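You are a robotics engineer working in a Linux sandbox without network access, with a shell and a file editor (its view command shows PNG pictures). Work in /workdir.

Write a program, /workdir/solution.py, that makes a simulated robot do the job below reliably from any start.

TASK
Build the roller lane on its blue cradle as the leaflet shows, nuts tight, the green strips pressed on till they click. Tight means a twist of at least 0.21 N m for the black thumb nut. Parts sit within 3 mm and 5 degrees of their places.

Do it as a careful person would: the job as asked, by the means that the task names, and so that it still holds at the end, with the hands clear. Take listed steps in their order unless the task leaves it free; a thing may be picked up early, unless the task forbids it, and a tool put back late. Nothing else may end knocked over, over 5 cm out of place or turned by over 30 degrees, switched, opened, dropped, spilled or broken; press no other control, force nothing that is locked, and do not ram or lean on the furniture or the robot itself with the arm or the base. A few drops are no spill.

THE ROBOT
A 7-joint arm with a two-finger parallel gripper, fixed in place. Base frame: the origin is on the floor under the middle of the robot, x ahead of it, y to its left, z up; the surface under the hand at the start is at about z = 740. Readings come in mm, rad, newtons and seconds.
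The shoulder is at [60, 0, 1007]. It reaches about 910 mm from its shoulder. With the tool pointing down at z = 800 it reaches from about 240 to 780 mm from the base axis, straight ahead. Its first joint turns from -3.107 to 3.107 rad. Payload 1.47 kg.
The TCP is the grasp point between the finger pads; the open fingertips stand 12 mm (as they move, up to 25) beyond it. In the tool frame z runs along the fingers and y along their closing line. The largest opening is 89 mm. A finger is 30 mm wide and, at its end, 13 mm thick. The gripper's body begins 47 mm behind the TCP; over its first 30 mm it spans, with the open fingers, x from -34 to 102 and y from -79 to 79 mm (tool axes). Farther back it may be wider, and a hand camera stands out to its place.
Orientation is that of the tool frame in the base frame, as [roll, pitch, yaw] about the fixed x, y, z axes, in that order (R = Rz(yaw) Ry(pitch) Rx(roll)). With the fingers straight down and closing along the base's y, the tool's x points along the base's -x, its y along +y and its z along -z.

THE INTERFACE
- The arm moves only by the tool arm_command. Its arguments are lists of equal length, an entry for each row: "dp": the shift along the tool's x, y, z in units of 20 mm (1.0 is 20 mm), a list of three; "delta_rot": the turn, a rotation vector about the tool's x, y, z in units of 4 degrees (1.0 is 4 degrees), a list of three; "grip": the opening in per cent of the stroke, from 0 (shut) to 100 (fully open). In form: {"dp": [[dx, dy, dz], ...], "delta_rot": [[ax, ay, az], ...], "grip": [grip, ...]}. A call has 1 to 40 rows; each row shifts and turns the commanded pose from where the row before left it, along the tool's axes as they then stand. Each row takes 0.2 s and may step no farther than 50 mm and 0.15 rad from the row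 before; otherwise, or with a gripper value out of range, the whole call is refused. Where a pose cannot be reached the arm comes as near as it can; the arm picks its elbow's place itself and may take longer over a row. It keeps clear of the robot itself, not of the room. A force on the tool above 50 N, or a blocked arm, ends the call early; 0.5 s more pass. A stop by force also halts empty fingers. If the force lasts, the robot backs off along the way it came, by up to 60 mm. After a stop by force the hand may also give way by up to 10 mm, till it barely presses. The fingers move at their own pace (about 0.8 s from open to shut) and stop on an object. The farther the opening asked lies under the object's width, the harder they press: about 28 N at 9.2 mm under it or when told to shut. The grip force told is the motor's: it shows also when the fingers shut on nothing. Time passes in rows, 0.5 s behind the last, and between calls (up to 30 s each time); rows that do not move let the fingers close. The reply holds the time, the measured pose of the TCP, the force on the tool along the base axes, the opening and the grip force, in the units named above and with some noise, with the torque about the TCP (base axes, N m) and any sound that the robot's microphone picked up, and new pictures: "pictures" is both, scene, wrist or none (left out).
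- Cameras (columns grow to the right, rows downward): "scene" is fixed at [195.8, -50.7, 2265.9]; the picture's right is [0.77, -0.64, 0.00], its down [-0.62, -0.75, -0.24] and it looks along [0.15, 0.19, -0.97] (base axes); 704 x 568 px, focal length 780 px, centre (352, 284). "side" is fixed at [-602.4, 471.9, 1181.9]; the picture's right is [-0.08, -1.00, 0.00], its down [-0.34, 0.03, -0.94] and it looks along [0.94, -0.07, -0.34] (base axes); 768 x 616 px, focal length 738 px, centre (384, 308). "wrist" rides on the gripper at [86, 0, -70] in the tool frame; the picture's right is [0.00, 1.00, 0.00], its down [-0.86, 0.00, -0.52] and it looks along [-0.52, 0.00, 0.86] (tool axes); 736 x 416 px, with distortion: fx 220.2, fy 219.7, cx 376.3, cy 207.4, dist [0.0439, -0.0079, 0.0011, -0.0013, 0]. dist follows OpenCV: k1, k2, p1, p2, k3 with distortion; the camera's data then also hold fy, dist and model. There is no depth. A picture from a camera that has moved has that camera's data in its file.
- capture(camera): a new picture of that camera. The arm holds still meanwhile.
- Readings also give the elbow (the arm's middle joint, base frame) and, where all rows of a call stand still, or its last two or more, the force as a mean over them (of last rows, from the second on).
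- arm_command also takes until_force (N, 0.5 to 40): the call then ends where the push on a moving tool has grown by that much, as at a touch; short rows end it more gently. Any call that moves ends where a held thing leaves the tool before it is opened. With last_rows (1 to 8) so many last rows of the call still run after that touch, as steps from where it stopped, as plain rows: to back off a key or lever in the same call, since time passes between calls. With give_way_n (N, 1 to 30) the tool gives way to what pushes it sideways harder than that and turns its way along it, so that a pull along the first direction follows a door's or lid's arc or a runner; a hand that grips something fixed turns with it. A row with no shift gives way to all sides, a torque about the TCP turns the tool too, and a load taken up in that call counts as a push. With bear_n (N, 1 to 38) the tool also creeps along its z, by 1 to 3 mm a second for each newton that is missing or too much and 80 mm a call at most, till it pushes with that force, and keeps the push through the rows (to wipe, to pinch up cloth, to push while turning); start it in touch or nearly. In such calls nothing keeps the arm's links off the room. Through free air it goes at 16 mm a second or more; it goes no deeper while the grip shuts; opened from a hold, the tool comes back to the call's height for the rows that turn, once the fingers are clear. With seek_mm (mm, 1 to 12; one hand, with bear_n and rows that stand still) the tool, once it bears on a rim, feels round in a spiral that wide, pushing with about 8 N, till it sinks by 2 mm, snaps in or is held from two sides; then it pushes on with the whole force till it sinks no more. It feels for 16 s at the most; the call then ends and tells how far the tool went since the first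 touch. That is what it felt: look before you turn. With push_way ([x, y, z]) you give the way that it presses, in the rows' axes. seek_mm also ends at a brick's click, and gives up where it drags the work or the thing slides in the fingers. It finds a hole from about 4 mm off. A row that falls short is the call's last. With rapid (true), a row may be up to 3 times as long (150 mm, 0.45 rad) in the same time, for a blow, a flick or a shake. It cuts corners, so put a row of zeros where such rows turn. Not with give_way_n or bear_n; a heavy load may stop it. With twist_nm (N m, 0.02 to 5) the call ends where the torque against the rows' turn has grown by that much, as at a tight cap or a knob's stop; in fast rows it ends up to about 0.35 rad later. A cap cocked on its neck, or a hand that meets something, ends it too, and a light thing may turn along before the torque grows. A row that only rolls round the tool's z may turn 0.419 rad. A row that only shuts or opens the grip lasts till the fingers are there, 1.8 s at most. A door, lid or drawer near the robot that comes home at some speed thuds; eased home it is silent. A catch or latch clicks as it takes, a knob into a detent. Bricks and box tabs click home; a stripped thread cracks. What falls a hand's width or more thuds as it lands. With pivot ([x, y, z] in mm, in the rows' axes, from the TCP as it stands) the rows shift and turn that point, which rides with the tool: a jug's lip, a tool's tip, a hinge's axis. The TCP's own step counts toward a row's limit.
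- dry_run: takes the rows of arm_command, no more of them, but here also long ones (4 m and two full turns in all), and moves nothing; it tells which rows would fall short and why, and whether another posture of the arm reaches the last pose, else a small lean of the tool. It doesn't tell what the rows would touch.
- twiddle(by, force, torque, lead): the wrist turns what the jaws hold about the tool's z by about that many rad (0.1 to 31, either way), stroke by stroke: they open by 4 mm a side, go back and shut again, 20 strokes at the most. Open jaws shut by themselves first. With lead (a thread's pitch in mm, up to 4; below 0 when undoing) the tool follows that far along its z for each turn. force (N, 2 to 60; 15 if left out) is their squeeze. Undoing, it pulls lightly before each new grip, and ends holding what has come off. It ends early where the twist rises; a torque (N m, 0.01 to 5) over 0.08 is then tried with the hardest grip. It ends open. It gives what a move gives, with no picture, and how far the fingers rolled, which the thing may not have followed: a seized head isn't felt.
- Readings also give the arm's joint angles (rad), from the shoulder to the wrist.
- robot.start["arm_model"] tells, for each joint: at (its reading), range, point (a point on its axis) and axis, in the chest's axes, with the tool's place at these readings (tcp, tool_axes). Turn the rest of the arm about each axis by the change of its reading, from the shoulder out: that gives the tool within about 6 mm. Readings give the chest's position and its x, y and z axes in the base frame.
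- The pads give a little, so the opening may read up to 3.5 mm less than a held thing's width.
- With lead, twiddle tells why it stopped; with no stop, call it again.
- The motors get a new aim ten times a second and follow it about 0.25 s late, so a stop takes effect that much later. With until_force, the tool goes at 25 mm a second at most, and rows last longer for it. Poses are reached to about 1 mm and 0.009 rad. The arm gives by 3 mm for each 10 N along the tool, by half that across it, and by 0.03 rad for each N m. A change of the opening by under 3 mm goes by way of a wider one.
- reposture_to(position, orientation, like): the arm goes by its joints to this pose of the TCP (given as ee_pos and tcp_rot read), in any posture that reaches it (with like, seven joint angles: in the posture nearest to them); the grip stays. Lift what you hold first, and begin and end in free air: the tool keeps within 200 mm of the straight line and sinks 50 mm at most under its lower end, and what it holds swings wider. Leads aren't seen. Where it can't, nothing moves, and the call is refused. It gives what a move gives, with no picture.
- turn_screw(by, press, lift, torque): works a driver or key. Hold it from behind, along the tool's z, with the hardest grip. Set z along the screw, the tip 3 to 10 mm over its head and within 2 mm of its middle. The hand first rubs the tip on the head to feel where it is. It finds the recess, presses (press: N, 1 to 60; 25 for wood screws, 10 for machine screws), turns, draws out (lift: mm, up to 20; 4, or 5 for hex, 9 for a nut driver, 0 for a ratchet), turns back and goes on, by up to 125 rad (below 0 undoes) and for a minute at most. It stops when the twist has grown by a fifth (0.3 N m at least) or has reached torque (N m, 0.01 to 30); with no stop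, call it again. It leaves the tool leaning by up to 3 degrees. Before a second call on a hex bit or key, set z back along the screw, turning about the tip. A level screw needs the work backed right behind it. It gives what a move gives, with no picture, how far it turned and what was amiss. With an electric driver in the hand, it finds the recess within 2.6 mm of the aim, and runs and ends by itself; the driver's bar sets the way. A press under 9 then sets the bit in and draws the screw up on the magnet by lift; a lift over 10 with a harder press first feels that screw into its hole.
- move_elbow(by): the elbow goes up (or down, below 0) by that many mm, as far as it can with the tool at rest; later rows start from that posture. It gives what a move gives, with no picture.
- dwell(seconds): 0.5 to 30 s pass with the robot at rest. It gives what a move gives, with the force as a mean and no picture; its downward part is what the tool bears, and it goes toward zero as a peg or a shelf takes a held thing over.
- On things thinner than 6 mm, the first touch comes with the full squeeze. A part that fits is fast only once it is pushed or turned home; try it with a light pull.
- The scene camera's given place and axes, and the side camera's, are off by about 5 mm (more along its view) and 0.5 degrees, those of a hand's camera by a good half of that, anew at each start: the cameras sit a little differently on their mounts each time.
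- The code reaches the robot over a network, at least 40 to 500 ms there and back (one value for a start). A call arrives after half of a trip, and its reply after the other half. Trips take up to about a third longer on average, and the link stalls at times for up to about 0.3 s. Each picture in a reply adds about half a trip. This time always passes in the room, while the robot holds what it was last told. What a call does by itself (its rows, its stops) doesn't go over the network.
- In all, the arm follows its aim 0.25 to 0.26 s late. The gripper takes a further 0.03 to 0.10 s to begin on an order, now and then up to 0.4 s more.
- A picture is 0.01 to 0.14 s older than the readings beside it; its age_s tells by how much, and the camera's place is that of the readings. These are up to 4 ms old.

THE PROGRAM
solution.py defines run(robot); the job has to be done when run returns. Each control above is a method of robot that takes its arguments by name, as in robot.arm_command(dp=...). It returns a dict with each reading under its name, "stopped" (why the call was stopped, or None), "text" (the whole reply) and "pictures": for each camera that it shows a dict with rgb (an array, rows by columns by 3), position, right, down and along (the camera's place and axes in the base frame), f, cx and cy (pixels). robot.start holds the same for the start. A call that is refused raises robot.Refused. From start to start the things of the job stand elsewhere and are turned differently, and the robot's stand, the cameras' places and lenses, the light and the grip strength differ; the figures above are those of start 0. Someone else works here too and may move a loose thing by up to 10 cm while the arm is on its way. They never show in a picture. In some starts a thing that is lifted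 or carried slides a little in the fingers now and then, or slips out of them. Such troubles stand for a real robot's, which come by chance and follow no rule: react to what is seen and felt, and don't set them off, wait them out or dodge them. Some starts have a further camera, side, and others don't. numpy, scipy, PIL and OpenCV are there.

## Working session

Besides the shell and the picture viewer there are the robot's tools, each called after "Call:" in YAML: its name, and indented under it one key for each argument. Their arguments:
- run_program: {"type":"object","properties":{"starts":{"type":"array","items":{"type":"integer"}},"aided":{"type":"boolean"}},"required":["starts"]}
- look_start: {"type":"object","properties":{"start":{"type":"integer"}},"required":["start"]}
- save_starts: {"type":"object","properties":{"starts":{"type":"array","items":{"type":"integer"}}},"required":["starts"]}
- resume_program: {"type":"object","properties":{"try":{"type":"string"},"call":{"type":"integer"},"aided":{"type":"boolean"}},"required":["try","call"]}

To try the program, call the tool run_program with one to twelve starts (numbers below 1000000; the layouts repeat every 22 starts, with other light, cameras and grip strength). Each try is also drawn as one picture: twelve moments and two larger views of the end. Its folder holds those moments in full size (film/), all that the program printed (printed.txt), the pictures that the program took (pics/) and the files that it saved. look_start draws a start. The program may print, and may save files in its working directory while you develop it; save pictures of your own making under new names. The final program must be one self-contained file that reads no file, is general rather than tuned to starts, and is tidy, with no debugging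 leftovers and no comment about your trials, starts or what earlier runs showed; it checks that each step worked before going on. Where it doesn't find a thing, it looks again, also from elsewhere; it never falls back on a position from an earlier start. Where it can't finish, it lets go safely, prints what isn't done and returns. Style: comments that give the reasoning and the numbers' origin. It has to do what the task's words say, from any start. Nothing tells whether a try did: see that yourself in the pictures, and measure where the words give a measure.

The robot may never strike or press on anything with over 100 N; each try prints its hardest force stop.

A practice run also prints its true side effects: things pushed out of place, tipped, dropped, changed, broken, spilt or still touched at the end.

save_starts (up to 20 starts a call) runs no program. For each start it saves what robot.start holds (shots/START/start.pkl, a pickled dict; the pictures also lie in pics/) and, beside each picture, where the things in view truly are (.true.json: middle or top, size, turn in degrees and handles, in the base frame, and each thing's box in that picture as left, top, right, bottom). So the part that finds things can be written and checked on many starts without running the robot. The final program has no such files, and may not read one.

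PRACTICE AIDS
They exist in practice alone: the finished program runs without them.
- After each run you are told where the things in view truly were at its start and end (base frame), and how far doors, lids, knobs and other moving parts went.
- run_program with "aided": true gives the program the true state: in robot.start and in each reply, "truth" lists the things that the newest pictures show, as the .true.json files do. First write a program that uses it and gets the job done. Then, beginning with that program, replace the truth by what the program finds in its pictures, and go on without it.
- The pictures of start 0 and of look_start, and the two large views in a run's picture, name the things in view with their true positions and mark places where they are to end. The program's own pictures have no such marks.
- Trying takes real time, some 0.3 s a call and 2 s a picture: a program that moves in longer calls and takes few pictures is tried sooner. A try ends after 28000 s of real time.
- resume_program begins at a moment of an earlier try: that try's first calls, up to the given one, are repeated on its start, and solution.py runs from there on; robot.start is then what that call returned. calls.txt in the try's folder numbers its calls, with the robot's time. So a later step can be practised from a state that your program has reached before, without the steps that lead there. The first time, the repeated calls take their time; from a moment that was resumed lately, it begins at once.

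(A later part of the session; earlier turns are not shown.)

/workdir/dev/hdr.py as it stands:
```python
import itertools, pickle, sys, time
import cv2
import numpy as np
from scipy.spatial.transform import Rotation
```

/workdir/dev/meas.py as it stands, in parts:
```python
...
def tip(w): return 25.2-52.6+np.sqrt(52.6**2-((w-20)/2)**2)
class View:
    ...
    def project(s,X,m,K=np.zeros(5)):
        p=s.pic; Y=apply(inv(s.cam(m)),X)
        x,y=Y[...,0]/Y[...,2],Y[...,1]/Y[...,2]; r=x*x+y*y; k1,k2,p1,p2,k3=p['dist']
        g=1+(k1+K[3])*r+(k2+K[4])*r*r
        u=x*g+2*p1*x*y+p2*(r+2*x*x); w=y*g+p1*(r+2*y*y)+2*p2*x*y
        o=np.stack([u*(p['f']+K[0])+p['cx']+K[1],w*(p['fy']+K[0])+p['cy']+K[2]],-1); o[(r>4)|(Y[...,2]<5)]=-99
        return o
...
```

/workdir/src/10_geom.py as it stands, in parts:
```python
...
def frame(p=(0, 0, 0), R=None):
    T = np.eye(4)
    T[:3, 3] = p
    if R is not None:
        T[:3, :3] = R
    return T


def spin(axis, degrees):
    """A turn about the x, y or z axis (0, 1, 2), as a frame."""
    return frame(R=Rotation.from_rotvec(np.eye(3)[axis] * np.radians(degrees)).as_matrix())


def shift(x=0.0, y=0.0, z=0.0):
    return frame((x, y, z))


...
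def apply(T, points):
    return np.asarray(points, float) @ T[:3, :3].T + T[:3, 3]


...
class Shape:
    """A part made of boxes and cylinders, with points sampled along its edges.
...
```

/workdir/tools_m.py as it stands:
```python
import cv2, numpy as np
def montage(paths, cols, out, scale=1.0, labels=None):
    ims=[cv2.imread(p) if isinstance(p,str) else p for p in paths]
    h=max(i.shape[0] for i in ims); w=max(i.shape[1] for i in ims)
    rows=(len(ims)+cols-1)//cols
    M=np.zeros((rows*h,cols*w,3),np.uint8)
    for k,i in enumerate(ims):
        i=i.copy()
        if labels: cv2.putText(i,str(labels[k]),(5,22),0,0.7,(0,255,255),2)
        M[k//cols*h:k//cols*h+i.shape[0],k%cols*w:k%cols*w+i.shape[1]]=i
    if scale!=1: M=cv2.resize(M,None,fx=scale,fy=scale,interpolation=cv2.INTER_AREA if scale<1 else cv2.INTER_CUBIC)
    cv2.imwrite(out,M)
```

View /workdir/tmp/a.png

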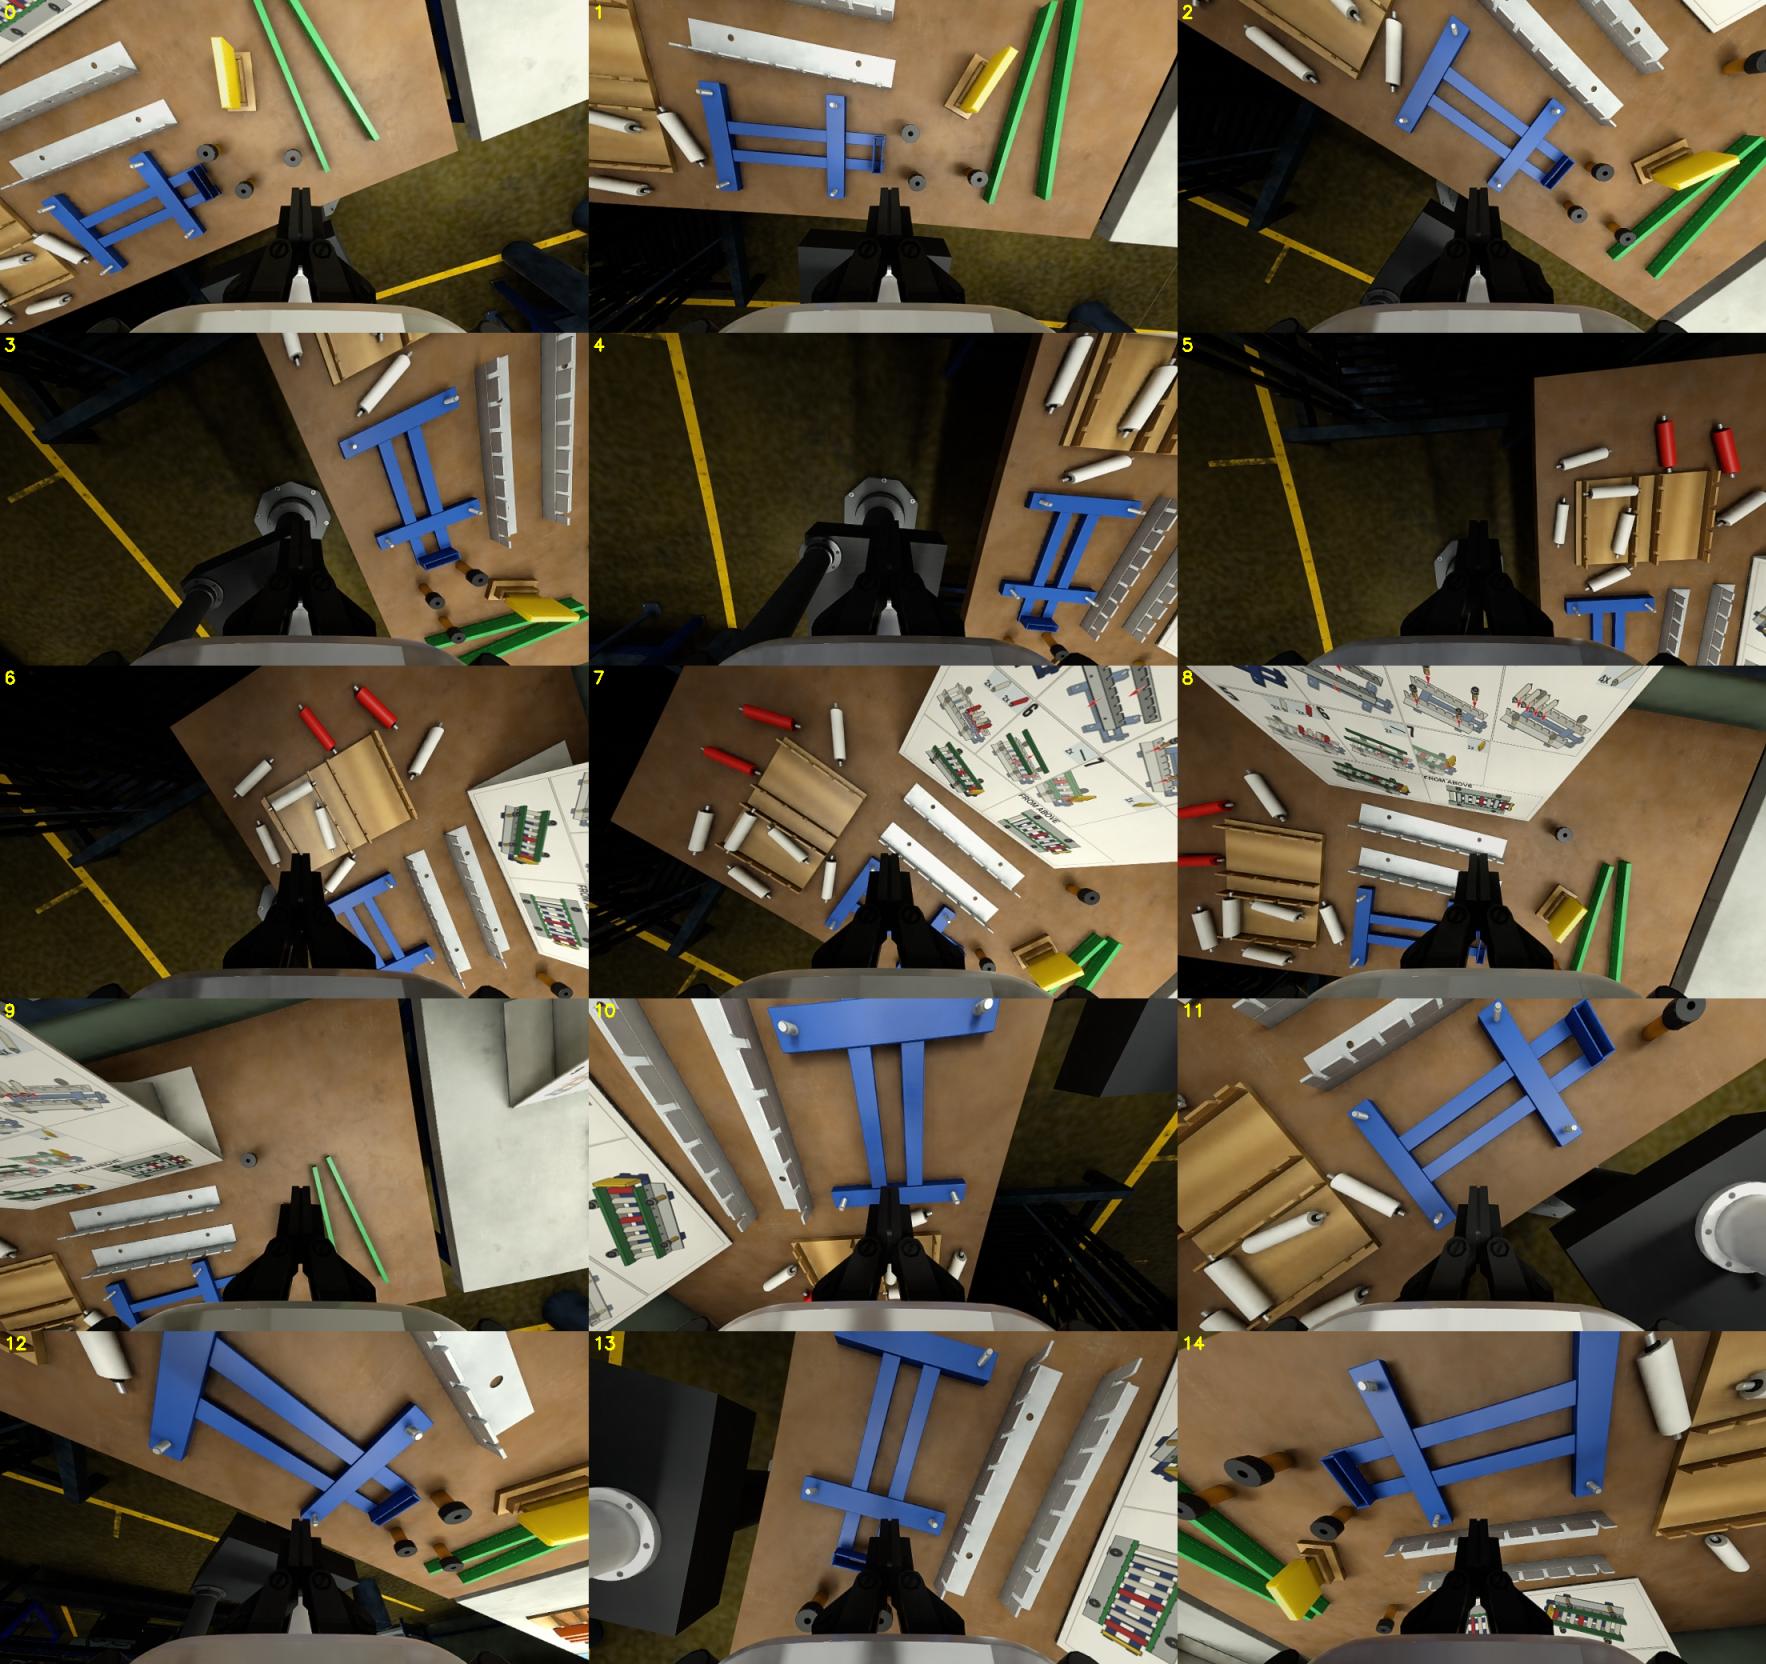

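```bash
cd /workdir; export OMP_NUM_THREADS=1 OPENBLAS_NUM_THREADS=1; cat > dev/col.py <<'E'
exec(open('dev/meas.py').read())
import glob
S={'cradle':(Shape('b',boxes=[(-116,-84,-96,96,0,16),(84,116,-96,96,0,16),(-84,84,14,36,0,14)]),lambda t:shift(x=-37,z=-17)),
'rail':(Shape('w',boxes=[(-160,160,-31,-28,0,18),(-160,160,-28,15,0,3)]),lambda t:shift(y=8,z=-17)),
'white':(Shape('w',cylinders=[(0,(0,0,0),11,-43,43)]),lambda t:shift()),
'red':(Shape('w',cylinders=[(0,(0,0,0),11,-43,43)]),lambda t:shift()),
'stop':(Shape('w',boxes=[(-7,7,-42,42,24,66)]),lambda t:shift(z=-33)),
'strip':(Shape('w',boxes=[(-160,160,-5,5,0,22)]),lambda t:shift(z=-11)),
'nut':(Shape('w',cylinders=[(2,(0,0,0),15,30,44)]),lambda t:shift(z=-22))}
TR=Shape('t',boxes=[(-95,95,-135,135,0,9)])
col=dict(cradle=(255,80,0),rail=(200,200,120),white=(255,255,255),red=(0,0,255),stop=(0,255,255),strip=(0,255,0),nut=(255,0,255),bench=(40,90,160),tray=(120,200,255))
plots=[np.zeros((600,600,3),np.uint8) for _ in range(2)]
def mask(v,sh,T):
    m=np.zeros(v.rgb.shape[:2],np.uint8)
    for c in sh.corners:
        X=apply(T,c)
        if len(c)==8: X=np.vstack([X[:4]+(X[4:]-X[:4])*s for s in np.linspace(0,1,9)])
        uv=v.project(X,np.zeros(6))
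        if (uv<-90).any(): continue
        cv2.fillConvexPoly(m,cv2.convexHull(uv.astype(np.int32)),1)
    return m
for f in sorted(glob.glob('runs/011_*/views.pkl')):
    D=pickle.load(open(f,'rb')); th=D['start']['truth']; bs=[]; acc={k:[] for k in col}
    Ct=frame(th[0]['centre'])@spin(2,th[0]['yaw'])@shift(x=-37,z=-17)
    for v in map(View,D['views']):
        I=v.rgb+3; L=np.log(I); a,b=L[...,0]-L[...,1],L[...,2]-L[...,1]
        ok=(a>0.15)&(a<0.8)&(b<-0.1)&(b>-1.0)&(I[...,0]>50)
        H,ea,eb=np.histogram2d(a[ok],b[ok],bins=(33,45),range=((0.15,0.8),(-1,-0.1))); H=cv2.GaussianBlur(H,(0,0),1.5); i,j=np.unravel_index(H.argmax(),H.shape)
        sel=ok&(abs(a-ea[i]-0.01)<0.05)&(abs(b-eb[j]-0.01)<0.07); B=np.median(I[sel],axis=0); bs.append([np.log(B[0]/B[1]),np.log(B[2]/B[1]),B[1]])
        F=np.dstack([a,b,np.log(I.mean(2)/B.mean())]); free=np.ones(a.shape,bool); free[235:]=0
        used=np.zeros(a.shape,np.uint8)
        for t in th:
            k=[k for k in S if k in t['name']][0]; m=mask(v,S[k][0],frame(t['centre'])@spin(2,t['yaw'])@S[k][1](t)); used|=m
            acc[k].append(F[(cv2.erode(m,np.ones((5,5)))>0)&free])
        used=cv2.dilate(used,np.ones((9,9)))>0
        acc['tray'].append(F[(cv2.erode(mask(v,TR,Ct@shift(-295,65)),np.ones((15,15)))>0)&free&~used][::10])
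        acc['bench'].append(F[(mask(v,Shape('b',boxes=[(-170,480,-130,290,-1,0)]),Ct)>0)&free&~used][::20])
    bs=np.array(bs); print(f[5:17],'bench a,b,G',np.median(bs,0).round(2),'sd',bs.std(0).round(2),'white',np.median(np.vstack(acc['white']),0).round(2),'nut',np.median(np.vstack(acc['nut']),0).round(2),'tray',np.median(np.vstack(acc['tray']),0).round(2))
    for k in ['bench','tray']+list(S):
        X=np.vstack(acc[k]); X=X[np.random.choice(len(X),250)]-np.r_[np.median(bs,0)[:2]-[0.38,-0.38],0]
        for x in X:
            cv2.circle(plots[0],(int(250+x[0]*150),int(200-x[1]*150)),1,col[k],-1)
            cv2.circle(plots[1],(int(250+(x[0]-x[1])*120),int(200-x[2]*120)),1,col[k],-1)
for p,s in zip(plots,(150,120)):
    for g in np.arange(-3,3,0.5):
        cv2.line(p,(int(250+g*s),0),(int(250+g*s),600),(60,60,60) if g else (120,120,120)); cv2.line(p,(0,int(200-g*s)),(600,int(200-g*s)),(60,60,60) if g else (120,120,120))
montage(plots,2,'tmp/a.png',1.4)
E
python dev/col.py
```

```text
011_start1/v bench a,b,G [ 0.32 -0.44 93.  ] sd [0.01 0.02 9.24] white [ 0.02 -0.06  0.91] nut [ 0.04 -0.04 -0.42] tray [ 0.27 -0.53  0.36]
011_start10/ bench a,b,G [ 0.36 -0.57 90.  ] sd [ 0.02  0.04 10.28] white [ 0.05 -0.13  0.91] nut [ 0.09 -0.17 -0.65] tray [ 0.29 -0.65  0.37]
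011_start11/ bench a,b,G [  0.26  -0.43 106.  ] sd [0.01 0.02 8.96] white [-0.01 -0.05  0.84] nut [ 0.01 -0.05 -0.54] tray [ 0.21 -0.51  0.3 ]
011_start12/ bench a,b,G [  0.19  -0.32 123.  ] sd [ 0.02  0.03 15.23] white [-0.05 -0.02  0.59] nut [-0.04  0.   -0.57] tray [ 0.14 -0.34  0.21]
011_start3/v bench a,b,G [ 0.29 -0.39 91.  ] sd [ 0.03  0.04 13.93] white [ 0.03 -0.05  0.71] nut [ 0.06 -0.02 -0.77] tray [ 0.27 -0.54  0.14]
011_start4/v bench a,b,G [  0.25  -0.41 107.  ] sd [ 0.03  0.03 15.99] white [ 0.01 -0.07  0.57] nut [ 0.   -0.05 -0.44] tray [ 0.22 -0.51  0.17]
011_start6/v bench a,b,G [ 0.31 -0.46 87.  ] sd [ 0.02  0.03 10.74] white [ 0.03 -0.08  0.76] nut [ 0.04 -0.07 -0.18] tray [ 0.28 -0.5   0.14]
011_start7/v bench a,b,G [ 0.34 -0.44 91.  ] sd [0.01 0.01 5.86] white [ 0.05 -0.07  0.9 ] nut [ 0.08 -0.05 -0.24] tray [ 0.28 -0.4   0.23]
```

View /workdir/tmp/a.png

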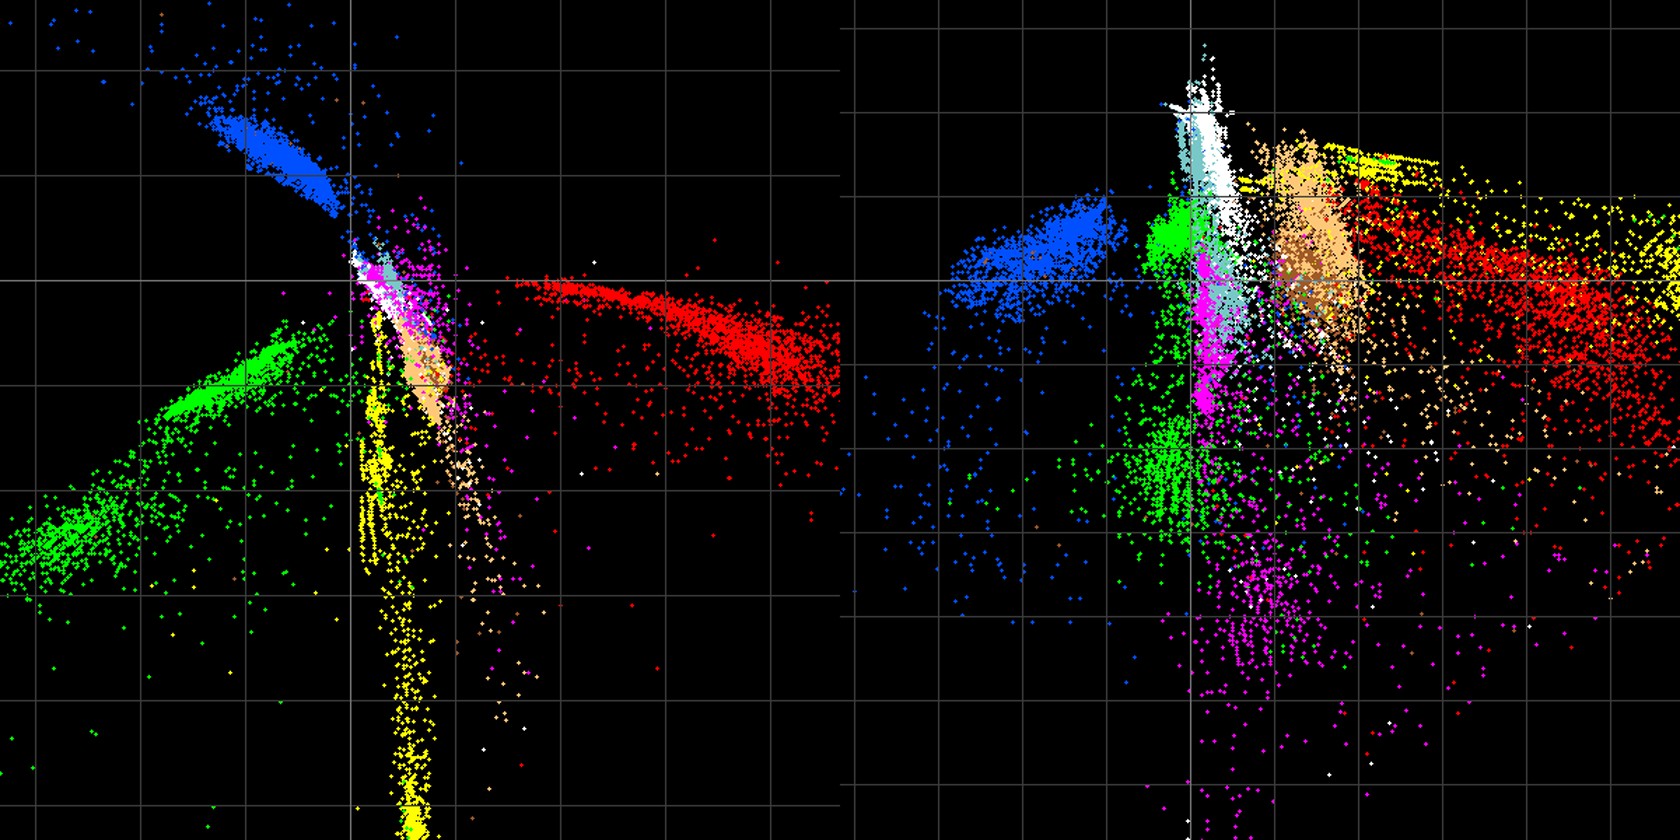

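```bash
cd /workdir; export OMP_NUM_THREADS=1 OPENBLAS_NUM_THREADS=1
cat > dev/hm.py <<'E'
exec(open('dev/meas.py').read())
V=pickle.load(open('runs/008_start0/views.pkl','rb')); W=pickle.load(open('runs/006_start0/views.pkl','rb')); D=pickle.load(open('runs/011_start4/views.pkl','rb'))['views']
def boxes(w):
    h,t=w/2,tip(w)
    return [(-15,15,h,h+7.5,t-17,t),(-15,15,h,h+13,t-42,t-17),(-16,16,h-2,h+22,t-52,t-34),(-16,16,max(h-12,0),h*0.6+36,-60,t-50),(-36,36,0,52,-150,-47)]
ims=[]
for v in (D[9],V[15],V[0],W[46]):
    w=v['w']; v=View(v); im=cv2.resize((255*(v.rgb[...,::-1]/255)**0.45).astype(np.uint8),None,fx=2,fy=2)
    for b,c in zip(boxes(w),[(0,255,255),(0,255,0),(255,0,255),(255,255,0),(0,0,255)]):
        for s in (1,):
            sh=Shape('',boxes=[b],step=1.); P=sh.edges[:,:3]*[1,s,1]
            for x,y in v.project(apply(v.tool,P),np.zeros(6)): cv2.circle(im,(int(2*x),int(2*y)),1,c,-1)
    ims.append(im[420:,300:1250])
montage(ims,2,'tmp/a.png')
E
python dev/hm.py
```

```text
(no output)
```

View /workdir/tmp/a.png

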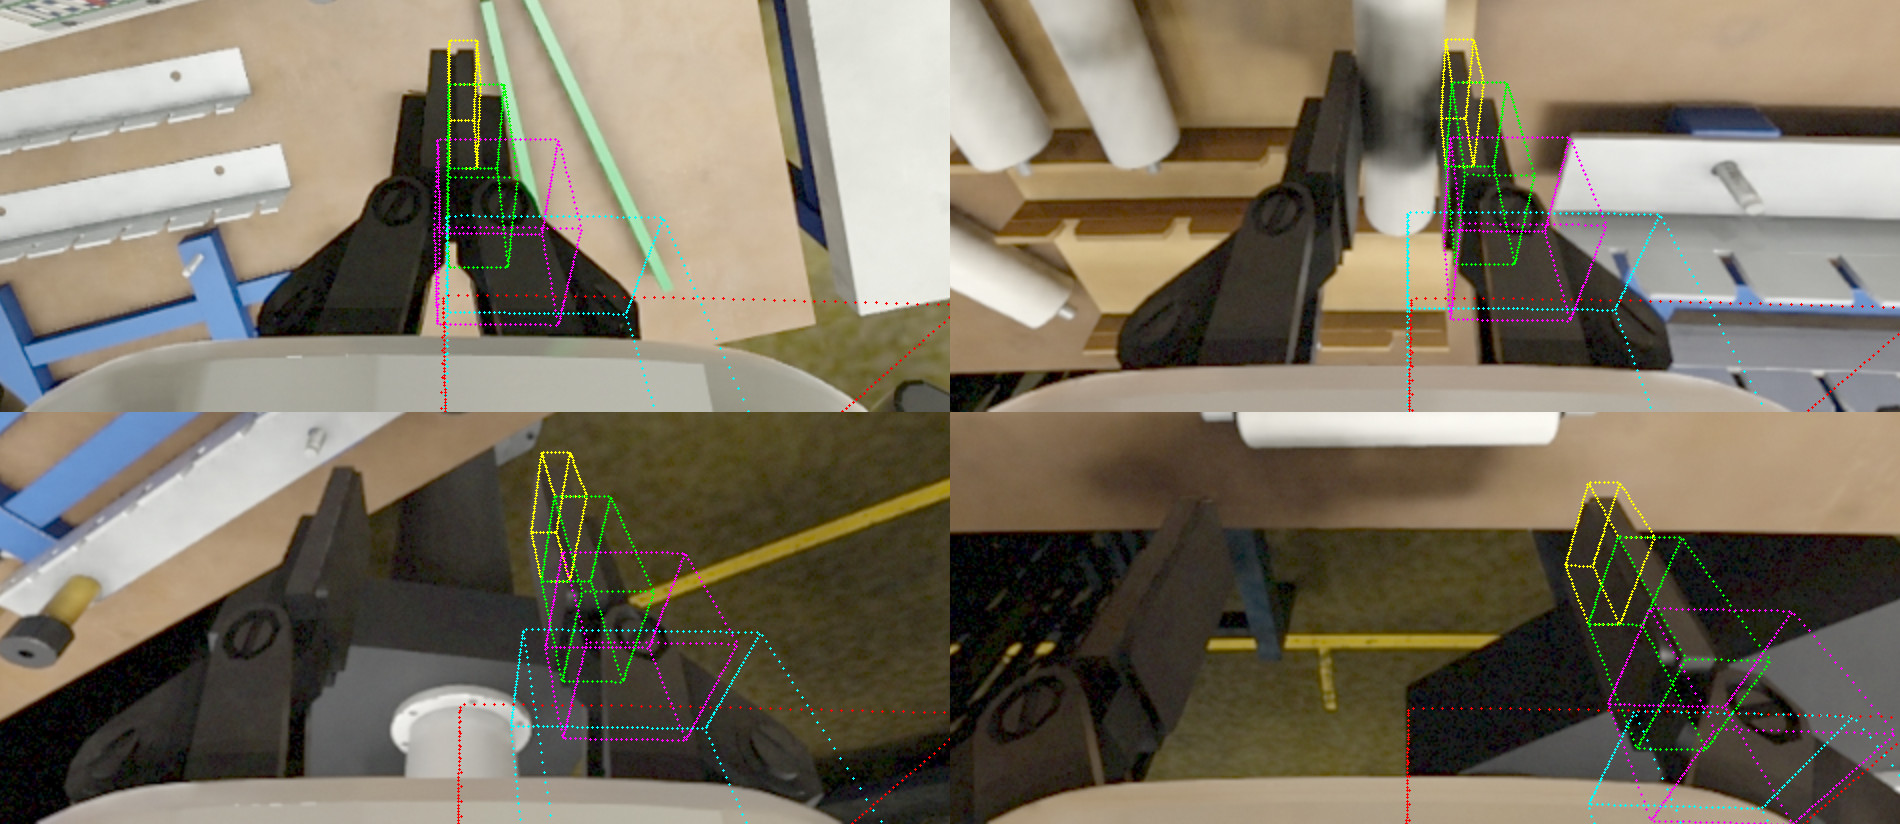

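```bash
cd /workdir; ls -R src dev | head -50; cat dev/hdr.py; cat src/10_geom.py; cat src/30_arm.py
```

```text
dev:
arm1.py
base0.py
col.py
hdr.py
hm.py
kin0.py
m1.py
m2.py
m3.py
meas.py
model0.py
ortho.py
reach.py
t2.py
t3.py
t4.py

src:
10_geom.py
30_arm.py
import itertools, pickle, sys, time
import cv2
import numpy as np
from scipy.spatial.transform import Rotation
# ---------------------------------------------------------------- geometry

UP = np.array([0.0, 0.0, 1.0])


def frame(p=(0, 0, 0), R=None):
    T = np.eye(4)
    T[:3, 3] = p
    if R is not None:
        T[:3, :3] = R
    return T


def spin(axis, degrees):
    """A turn about the x, y or z axis (0, 1, 2), as a frame."""
    return frame(R=Rotation.from_rotvec(np.eye(3)[axis] * np.radians(degrees)).as_matrix())


def shift(x=0.0, y=0.0, z=0.0):
    return frame((x, y, z))


def inv(T):
    return frame(-T[:3, :3].T @ T[:3, 3], T[:3, :3].T)


def apply(T, points):
    return np.asarray(points, float) @ T[:3, :3].T + T[:3, 3]


def unit(v):
    v = np.asarray(v, float)
    return v / np.maximum(np.linalg.norm(v, axis=-1, keepdims=True), 1e-9)


def nudged(T, d):
    """T shifted by d[:3] and turned by d[3:], both in its own axes."""
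    return T @ frame(d[:3], Rotation.from_rotvec(d[3:]).as_matrix())


def heading(v):
    return np.degrees(np.arctan2(v[1], v[0]))


def angle_between(A, B):
    return np.degrees(Rotation.from_matrix(A[:3, :3].T @ B[:3, :3]).magnitude())


def lifted(T, dz):
    return shift(z=dz) @ T


class Shape:
    """A part made of boxes and cylinders, with points sampled along its edges.

    A box is (x0, x1, y0, y1, z0, z1), a cylinder (axis, centre, radius, from, to) and a hole the
    rim (centre, radius) in a face that looks up.  The first `painted` solids, boxes before
    cylinders, have the part's colour; only their outline is sought by colour."""

    def __init__(self, colour, boxes=(), cylinders=(), holes=(), painted=None, step=4.0):
        self.colour, self.step = colour, step
        self.boxes = [np.array(b, float).reshape(3, 2) for b in boxes]
        self.cylinders = [(a, np.array(c, float), r, lo, hi) for a, c, r, lo, hi in cylinders]
        count = len(self.boxes) + len(self.cylinders)
        self.painted = np.arange(count + 1) < (count if painted is None else painted)
        self.painted[-1] = True                       # holes carry the index -1
        self.planes, self.corners, rows = [], [], []
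        eye = np.eye(3)
        for k, b in enumerate(self.boxes):
            self.planes.append((np.vstack([-eye, eye]), np.r_[-b[:, 0], b[:, 1]]))
            self.corners.append(np.array(list(itertools.product(*b))))
            for a, i, j in itertools.product(range(3), (0, 1), (0, 1)):
                u, v = (a + 1) % 3, (a + 2) % 3
                for s in self._along(*b[a]):
                    rows.append(np.r_[eye[a] * s + eye[u] * b[u, i] + eye[v] * b[v, j], eye[a],
                                      eye[u] * (2 * i - 1), eye[v] * (2 * j - 1), k])
        for k, (a, c, r, lo, hi) in enumerate(self.cylinders, len(self.boxes)):
            ring = self._ring(a, 16)
            self.planes.append((np.vstack([ring, -eye[a], eye[a]]),
                                np.r_[ring @ c + 0.97 * r, -lo, hi]))
            self.corners.append(np.vstack([c + r * ring + eye[a] * s for s in (lo, hi)]))
            for n, (s, sign) in itertools.product(self._ring(a, 32 if r > 6 else 12), ((lo, -1), (hi, 1))):
                rows.append(np.r_[c + r * n + eye[a] * s, np.cross(eye[a], n), n, sign * eye[a], k])
        for c, r in holes:
            rows += [np.r_[c + r * n, np.cross(UP, n), -n, UP, -1] for n in self._ring(2, 16)]
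        rows = np.array(rows)
        # An edge that lies in or on another solid of the part is only a seam.
        seam = np.zeros(len(rows), bool)
        for k, (n, d) in enumerate(self.planes):
            seam |= (rows[:, :3] @ n.T <= d + 0.05).all(1) & (rows[:, 12] != k) & (rows[:, 12] >= 0)
        self.edges = rows[~seam]
        self.hull = np.vstack(self.corners)

    def _along(self, lo, hi):
        n = int((hi - lo) / self.step + 0.37)
        return lo + (np.arange(n) + 0.5) * (hi - lo) / max(n, 1)

    @staticmethod
    def _ring(axis, n):
        t = (np.arange(n) + 0.5) * 2 * np.pi / n
        return np.roll(np.c_[np.zeros(n), np.cos(t), np.sin(t)], axis, axis=1)

    def hides(self, eye, points, margin=0.0):
        """Which points the part hides from the eye (all in the part's frame)."""
        hidden = np.zeros(len(points), bool)
        ray = points - eye
        reach = 1 - 0.3 / np.linalg.norm(ray, axis=1)
        for n, d in self.planes:
            speed = ray @ n.T
            speed[np.abs(speed) < 1e-9] = 1e-9
            t = (d + margin - 0.02 - n @ eye) / speed
            enter = np.where(speed < 0, t, 0.0).max(1)
            leave = np.where(speed > 0, t, 1.0).min(1)
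            hidden |= enter < np.minimum(leave, reach)
        return hidden

    def seen_edges(self, eye):
        """Edge points that face the eye: place, tangent, outward way, and whether on the painted outline."""
        e = self.edges
        to_eye = eye - e[:, :3]
        a, b = (e[:, 6:9] * to_eye).sum(1) > 0, (e[:, 9:12] * to_eye).sum(1) > 0
        parts = [np.c_[e[:, :6], e[:, 6:9] + e[:, 9:12], (a ^ b) & self.painted[e[:, 12].astype(int)]][a | b]]
        for k, (axis, c, r, lo, hi) in enumerate(self.cylinders, len(self.boxes)):
            t = np.eye(3)[axis]
            w = (eye - c) * (1 - t)
            cos = r / max(np.linalg.norm(w), r)
            for side in (-1, 1):
                n = cos * unit(w) + side * np.sqrt(1 - cos * cos) * np.cross(t, unit(w))
                parts += [np.r_[c + r * n + t * s, t, n, self.painted[k]][None] for s in self._along(lo, hi)]
        e = np.vstack(parts)
        e = e[~self.hides(eye, e[:, :3])]
        return e[:, :3], e[:, 3:6], e[:, 6:9], e[:, 9] > 0
# ---------------------------------------------------------------- the arm

STROKE = 89.0


def tip_depth(width):
    """How far the fingertips stand beyond the TCP: they swing on 52.6 mm links, deepest at 20 mm."""
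    return 25.2 - 52.6 + np.sqrt(52.6 ** 2 - ((width - 20) / 2) ** 2)


def hand_down(p, facing, lean=0.0):
    """The tool at p with its fingers down and its camera looking toward `facing` (degrees)."""
    return frame(p) @ spin(2, facing) @ spin(1, 180 + lean)


class Kinematics:
    """The arm with its elbow straight above the shoulder-wrist line (third joint at 0)."""

    def __init__(self, start):
        model, chest = start["arm_model"], np.array(start["chest position"])
        self.at, self.limits = np.array(model["at"]), np.array(model["range"])
        self.points, self.axes = np.array(model["point"]) + chest, unit(model["axis"])
        self.tool = frame(np.array(model["tcp"]) + chest,
                          Rotation.from_matrix(np.array(model["tool_axes"]).T).as_matrix())
        self.shoulder = self.points[0]

    def forward(self, q):
        T, points, axes = np.eye(4), [], []
        turns = Rotation.from_rotvec(self.axes * (q - self.at)[:, None]).as_matrix()
        for point, axis, R in zip(self.points, self.axes, turns):
            points.append(apply(T, point))
            axes.append(T[:3, :3] @ axis)
            T = T @ frame(point - R @ point, R)
        return T @ self.tool, np.array(points), np.array(axes)

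    def solve(self, T):
        """Joint angles for a tool pose, or None near a joint's limit or full stretch."""
        bearing = np.radians(heading(T[:3, 3] - self.shoulder))
        q = np.array([bearing, 0.3, 0, 1.8, 0, 1.0, (bearing - np.radians(heading(-T[:3, 0]))) % (2 * np.pi) - np.pi])
        free = [0, 1, 3, 4, 5, 6]
        for _ in range(40):
            now, points, axes = self.forward(q)
            error = np.r_[T[:3, 3] - now[:3, 3], 300 * Rotation.from_matrix(T[:3, :3] @ now[:3, :3].T).as_rotvec()]
            if np.linalg.norm(error) < 0.1:
                q[6] = (q[6] + np.pi) % (2 * np.pi) - np.pi
                inside = (q > self.limits[:, 0] + 0.08).all() and (q < self.limits[:, 1] - 0.08).all()
                return q if inside and q[3] > 0.55 else None
            J = np.vstack([np.cross(axes, now[:3, 3] - points).T, 300 * axes.T])[:, free]
            d = np.linalg.solve(J.T @ J + 30 * np.eye(6), J.T @ error)
            q[free] += d / max(1.0, np.abs(d).max() / 0.4)
        return None
```

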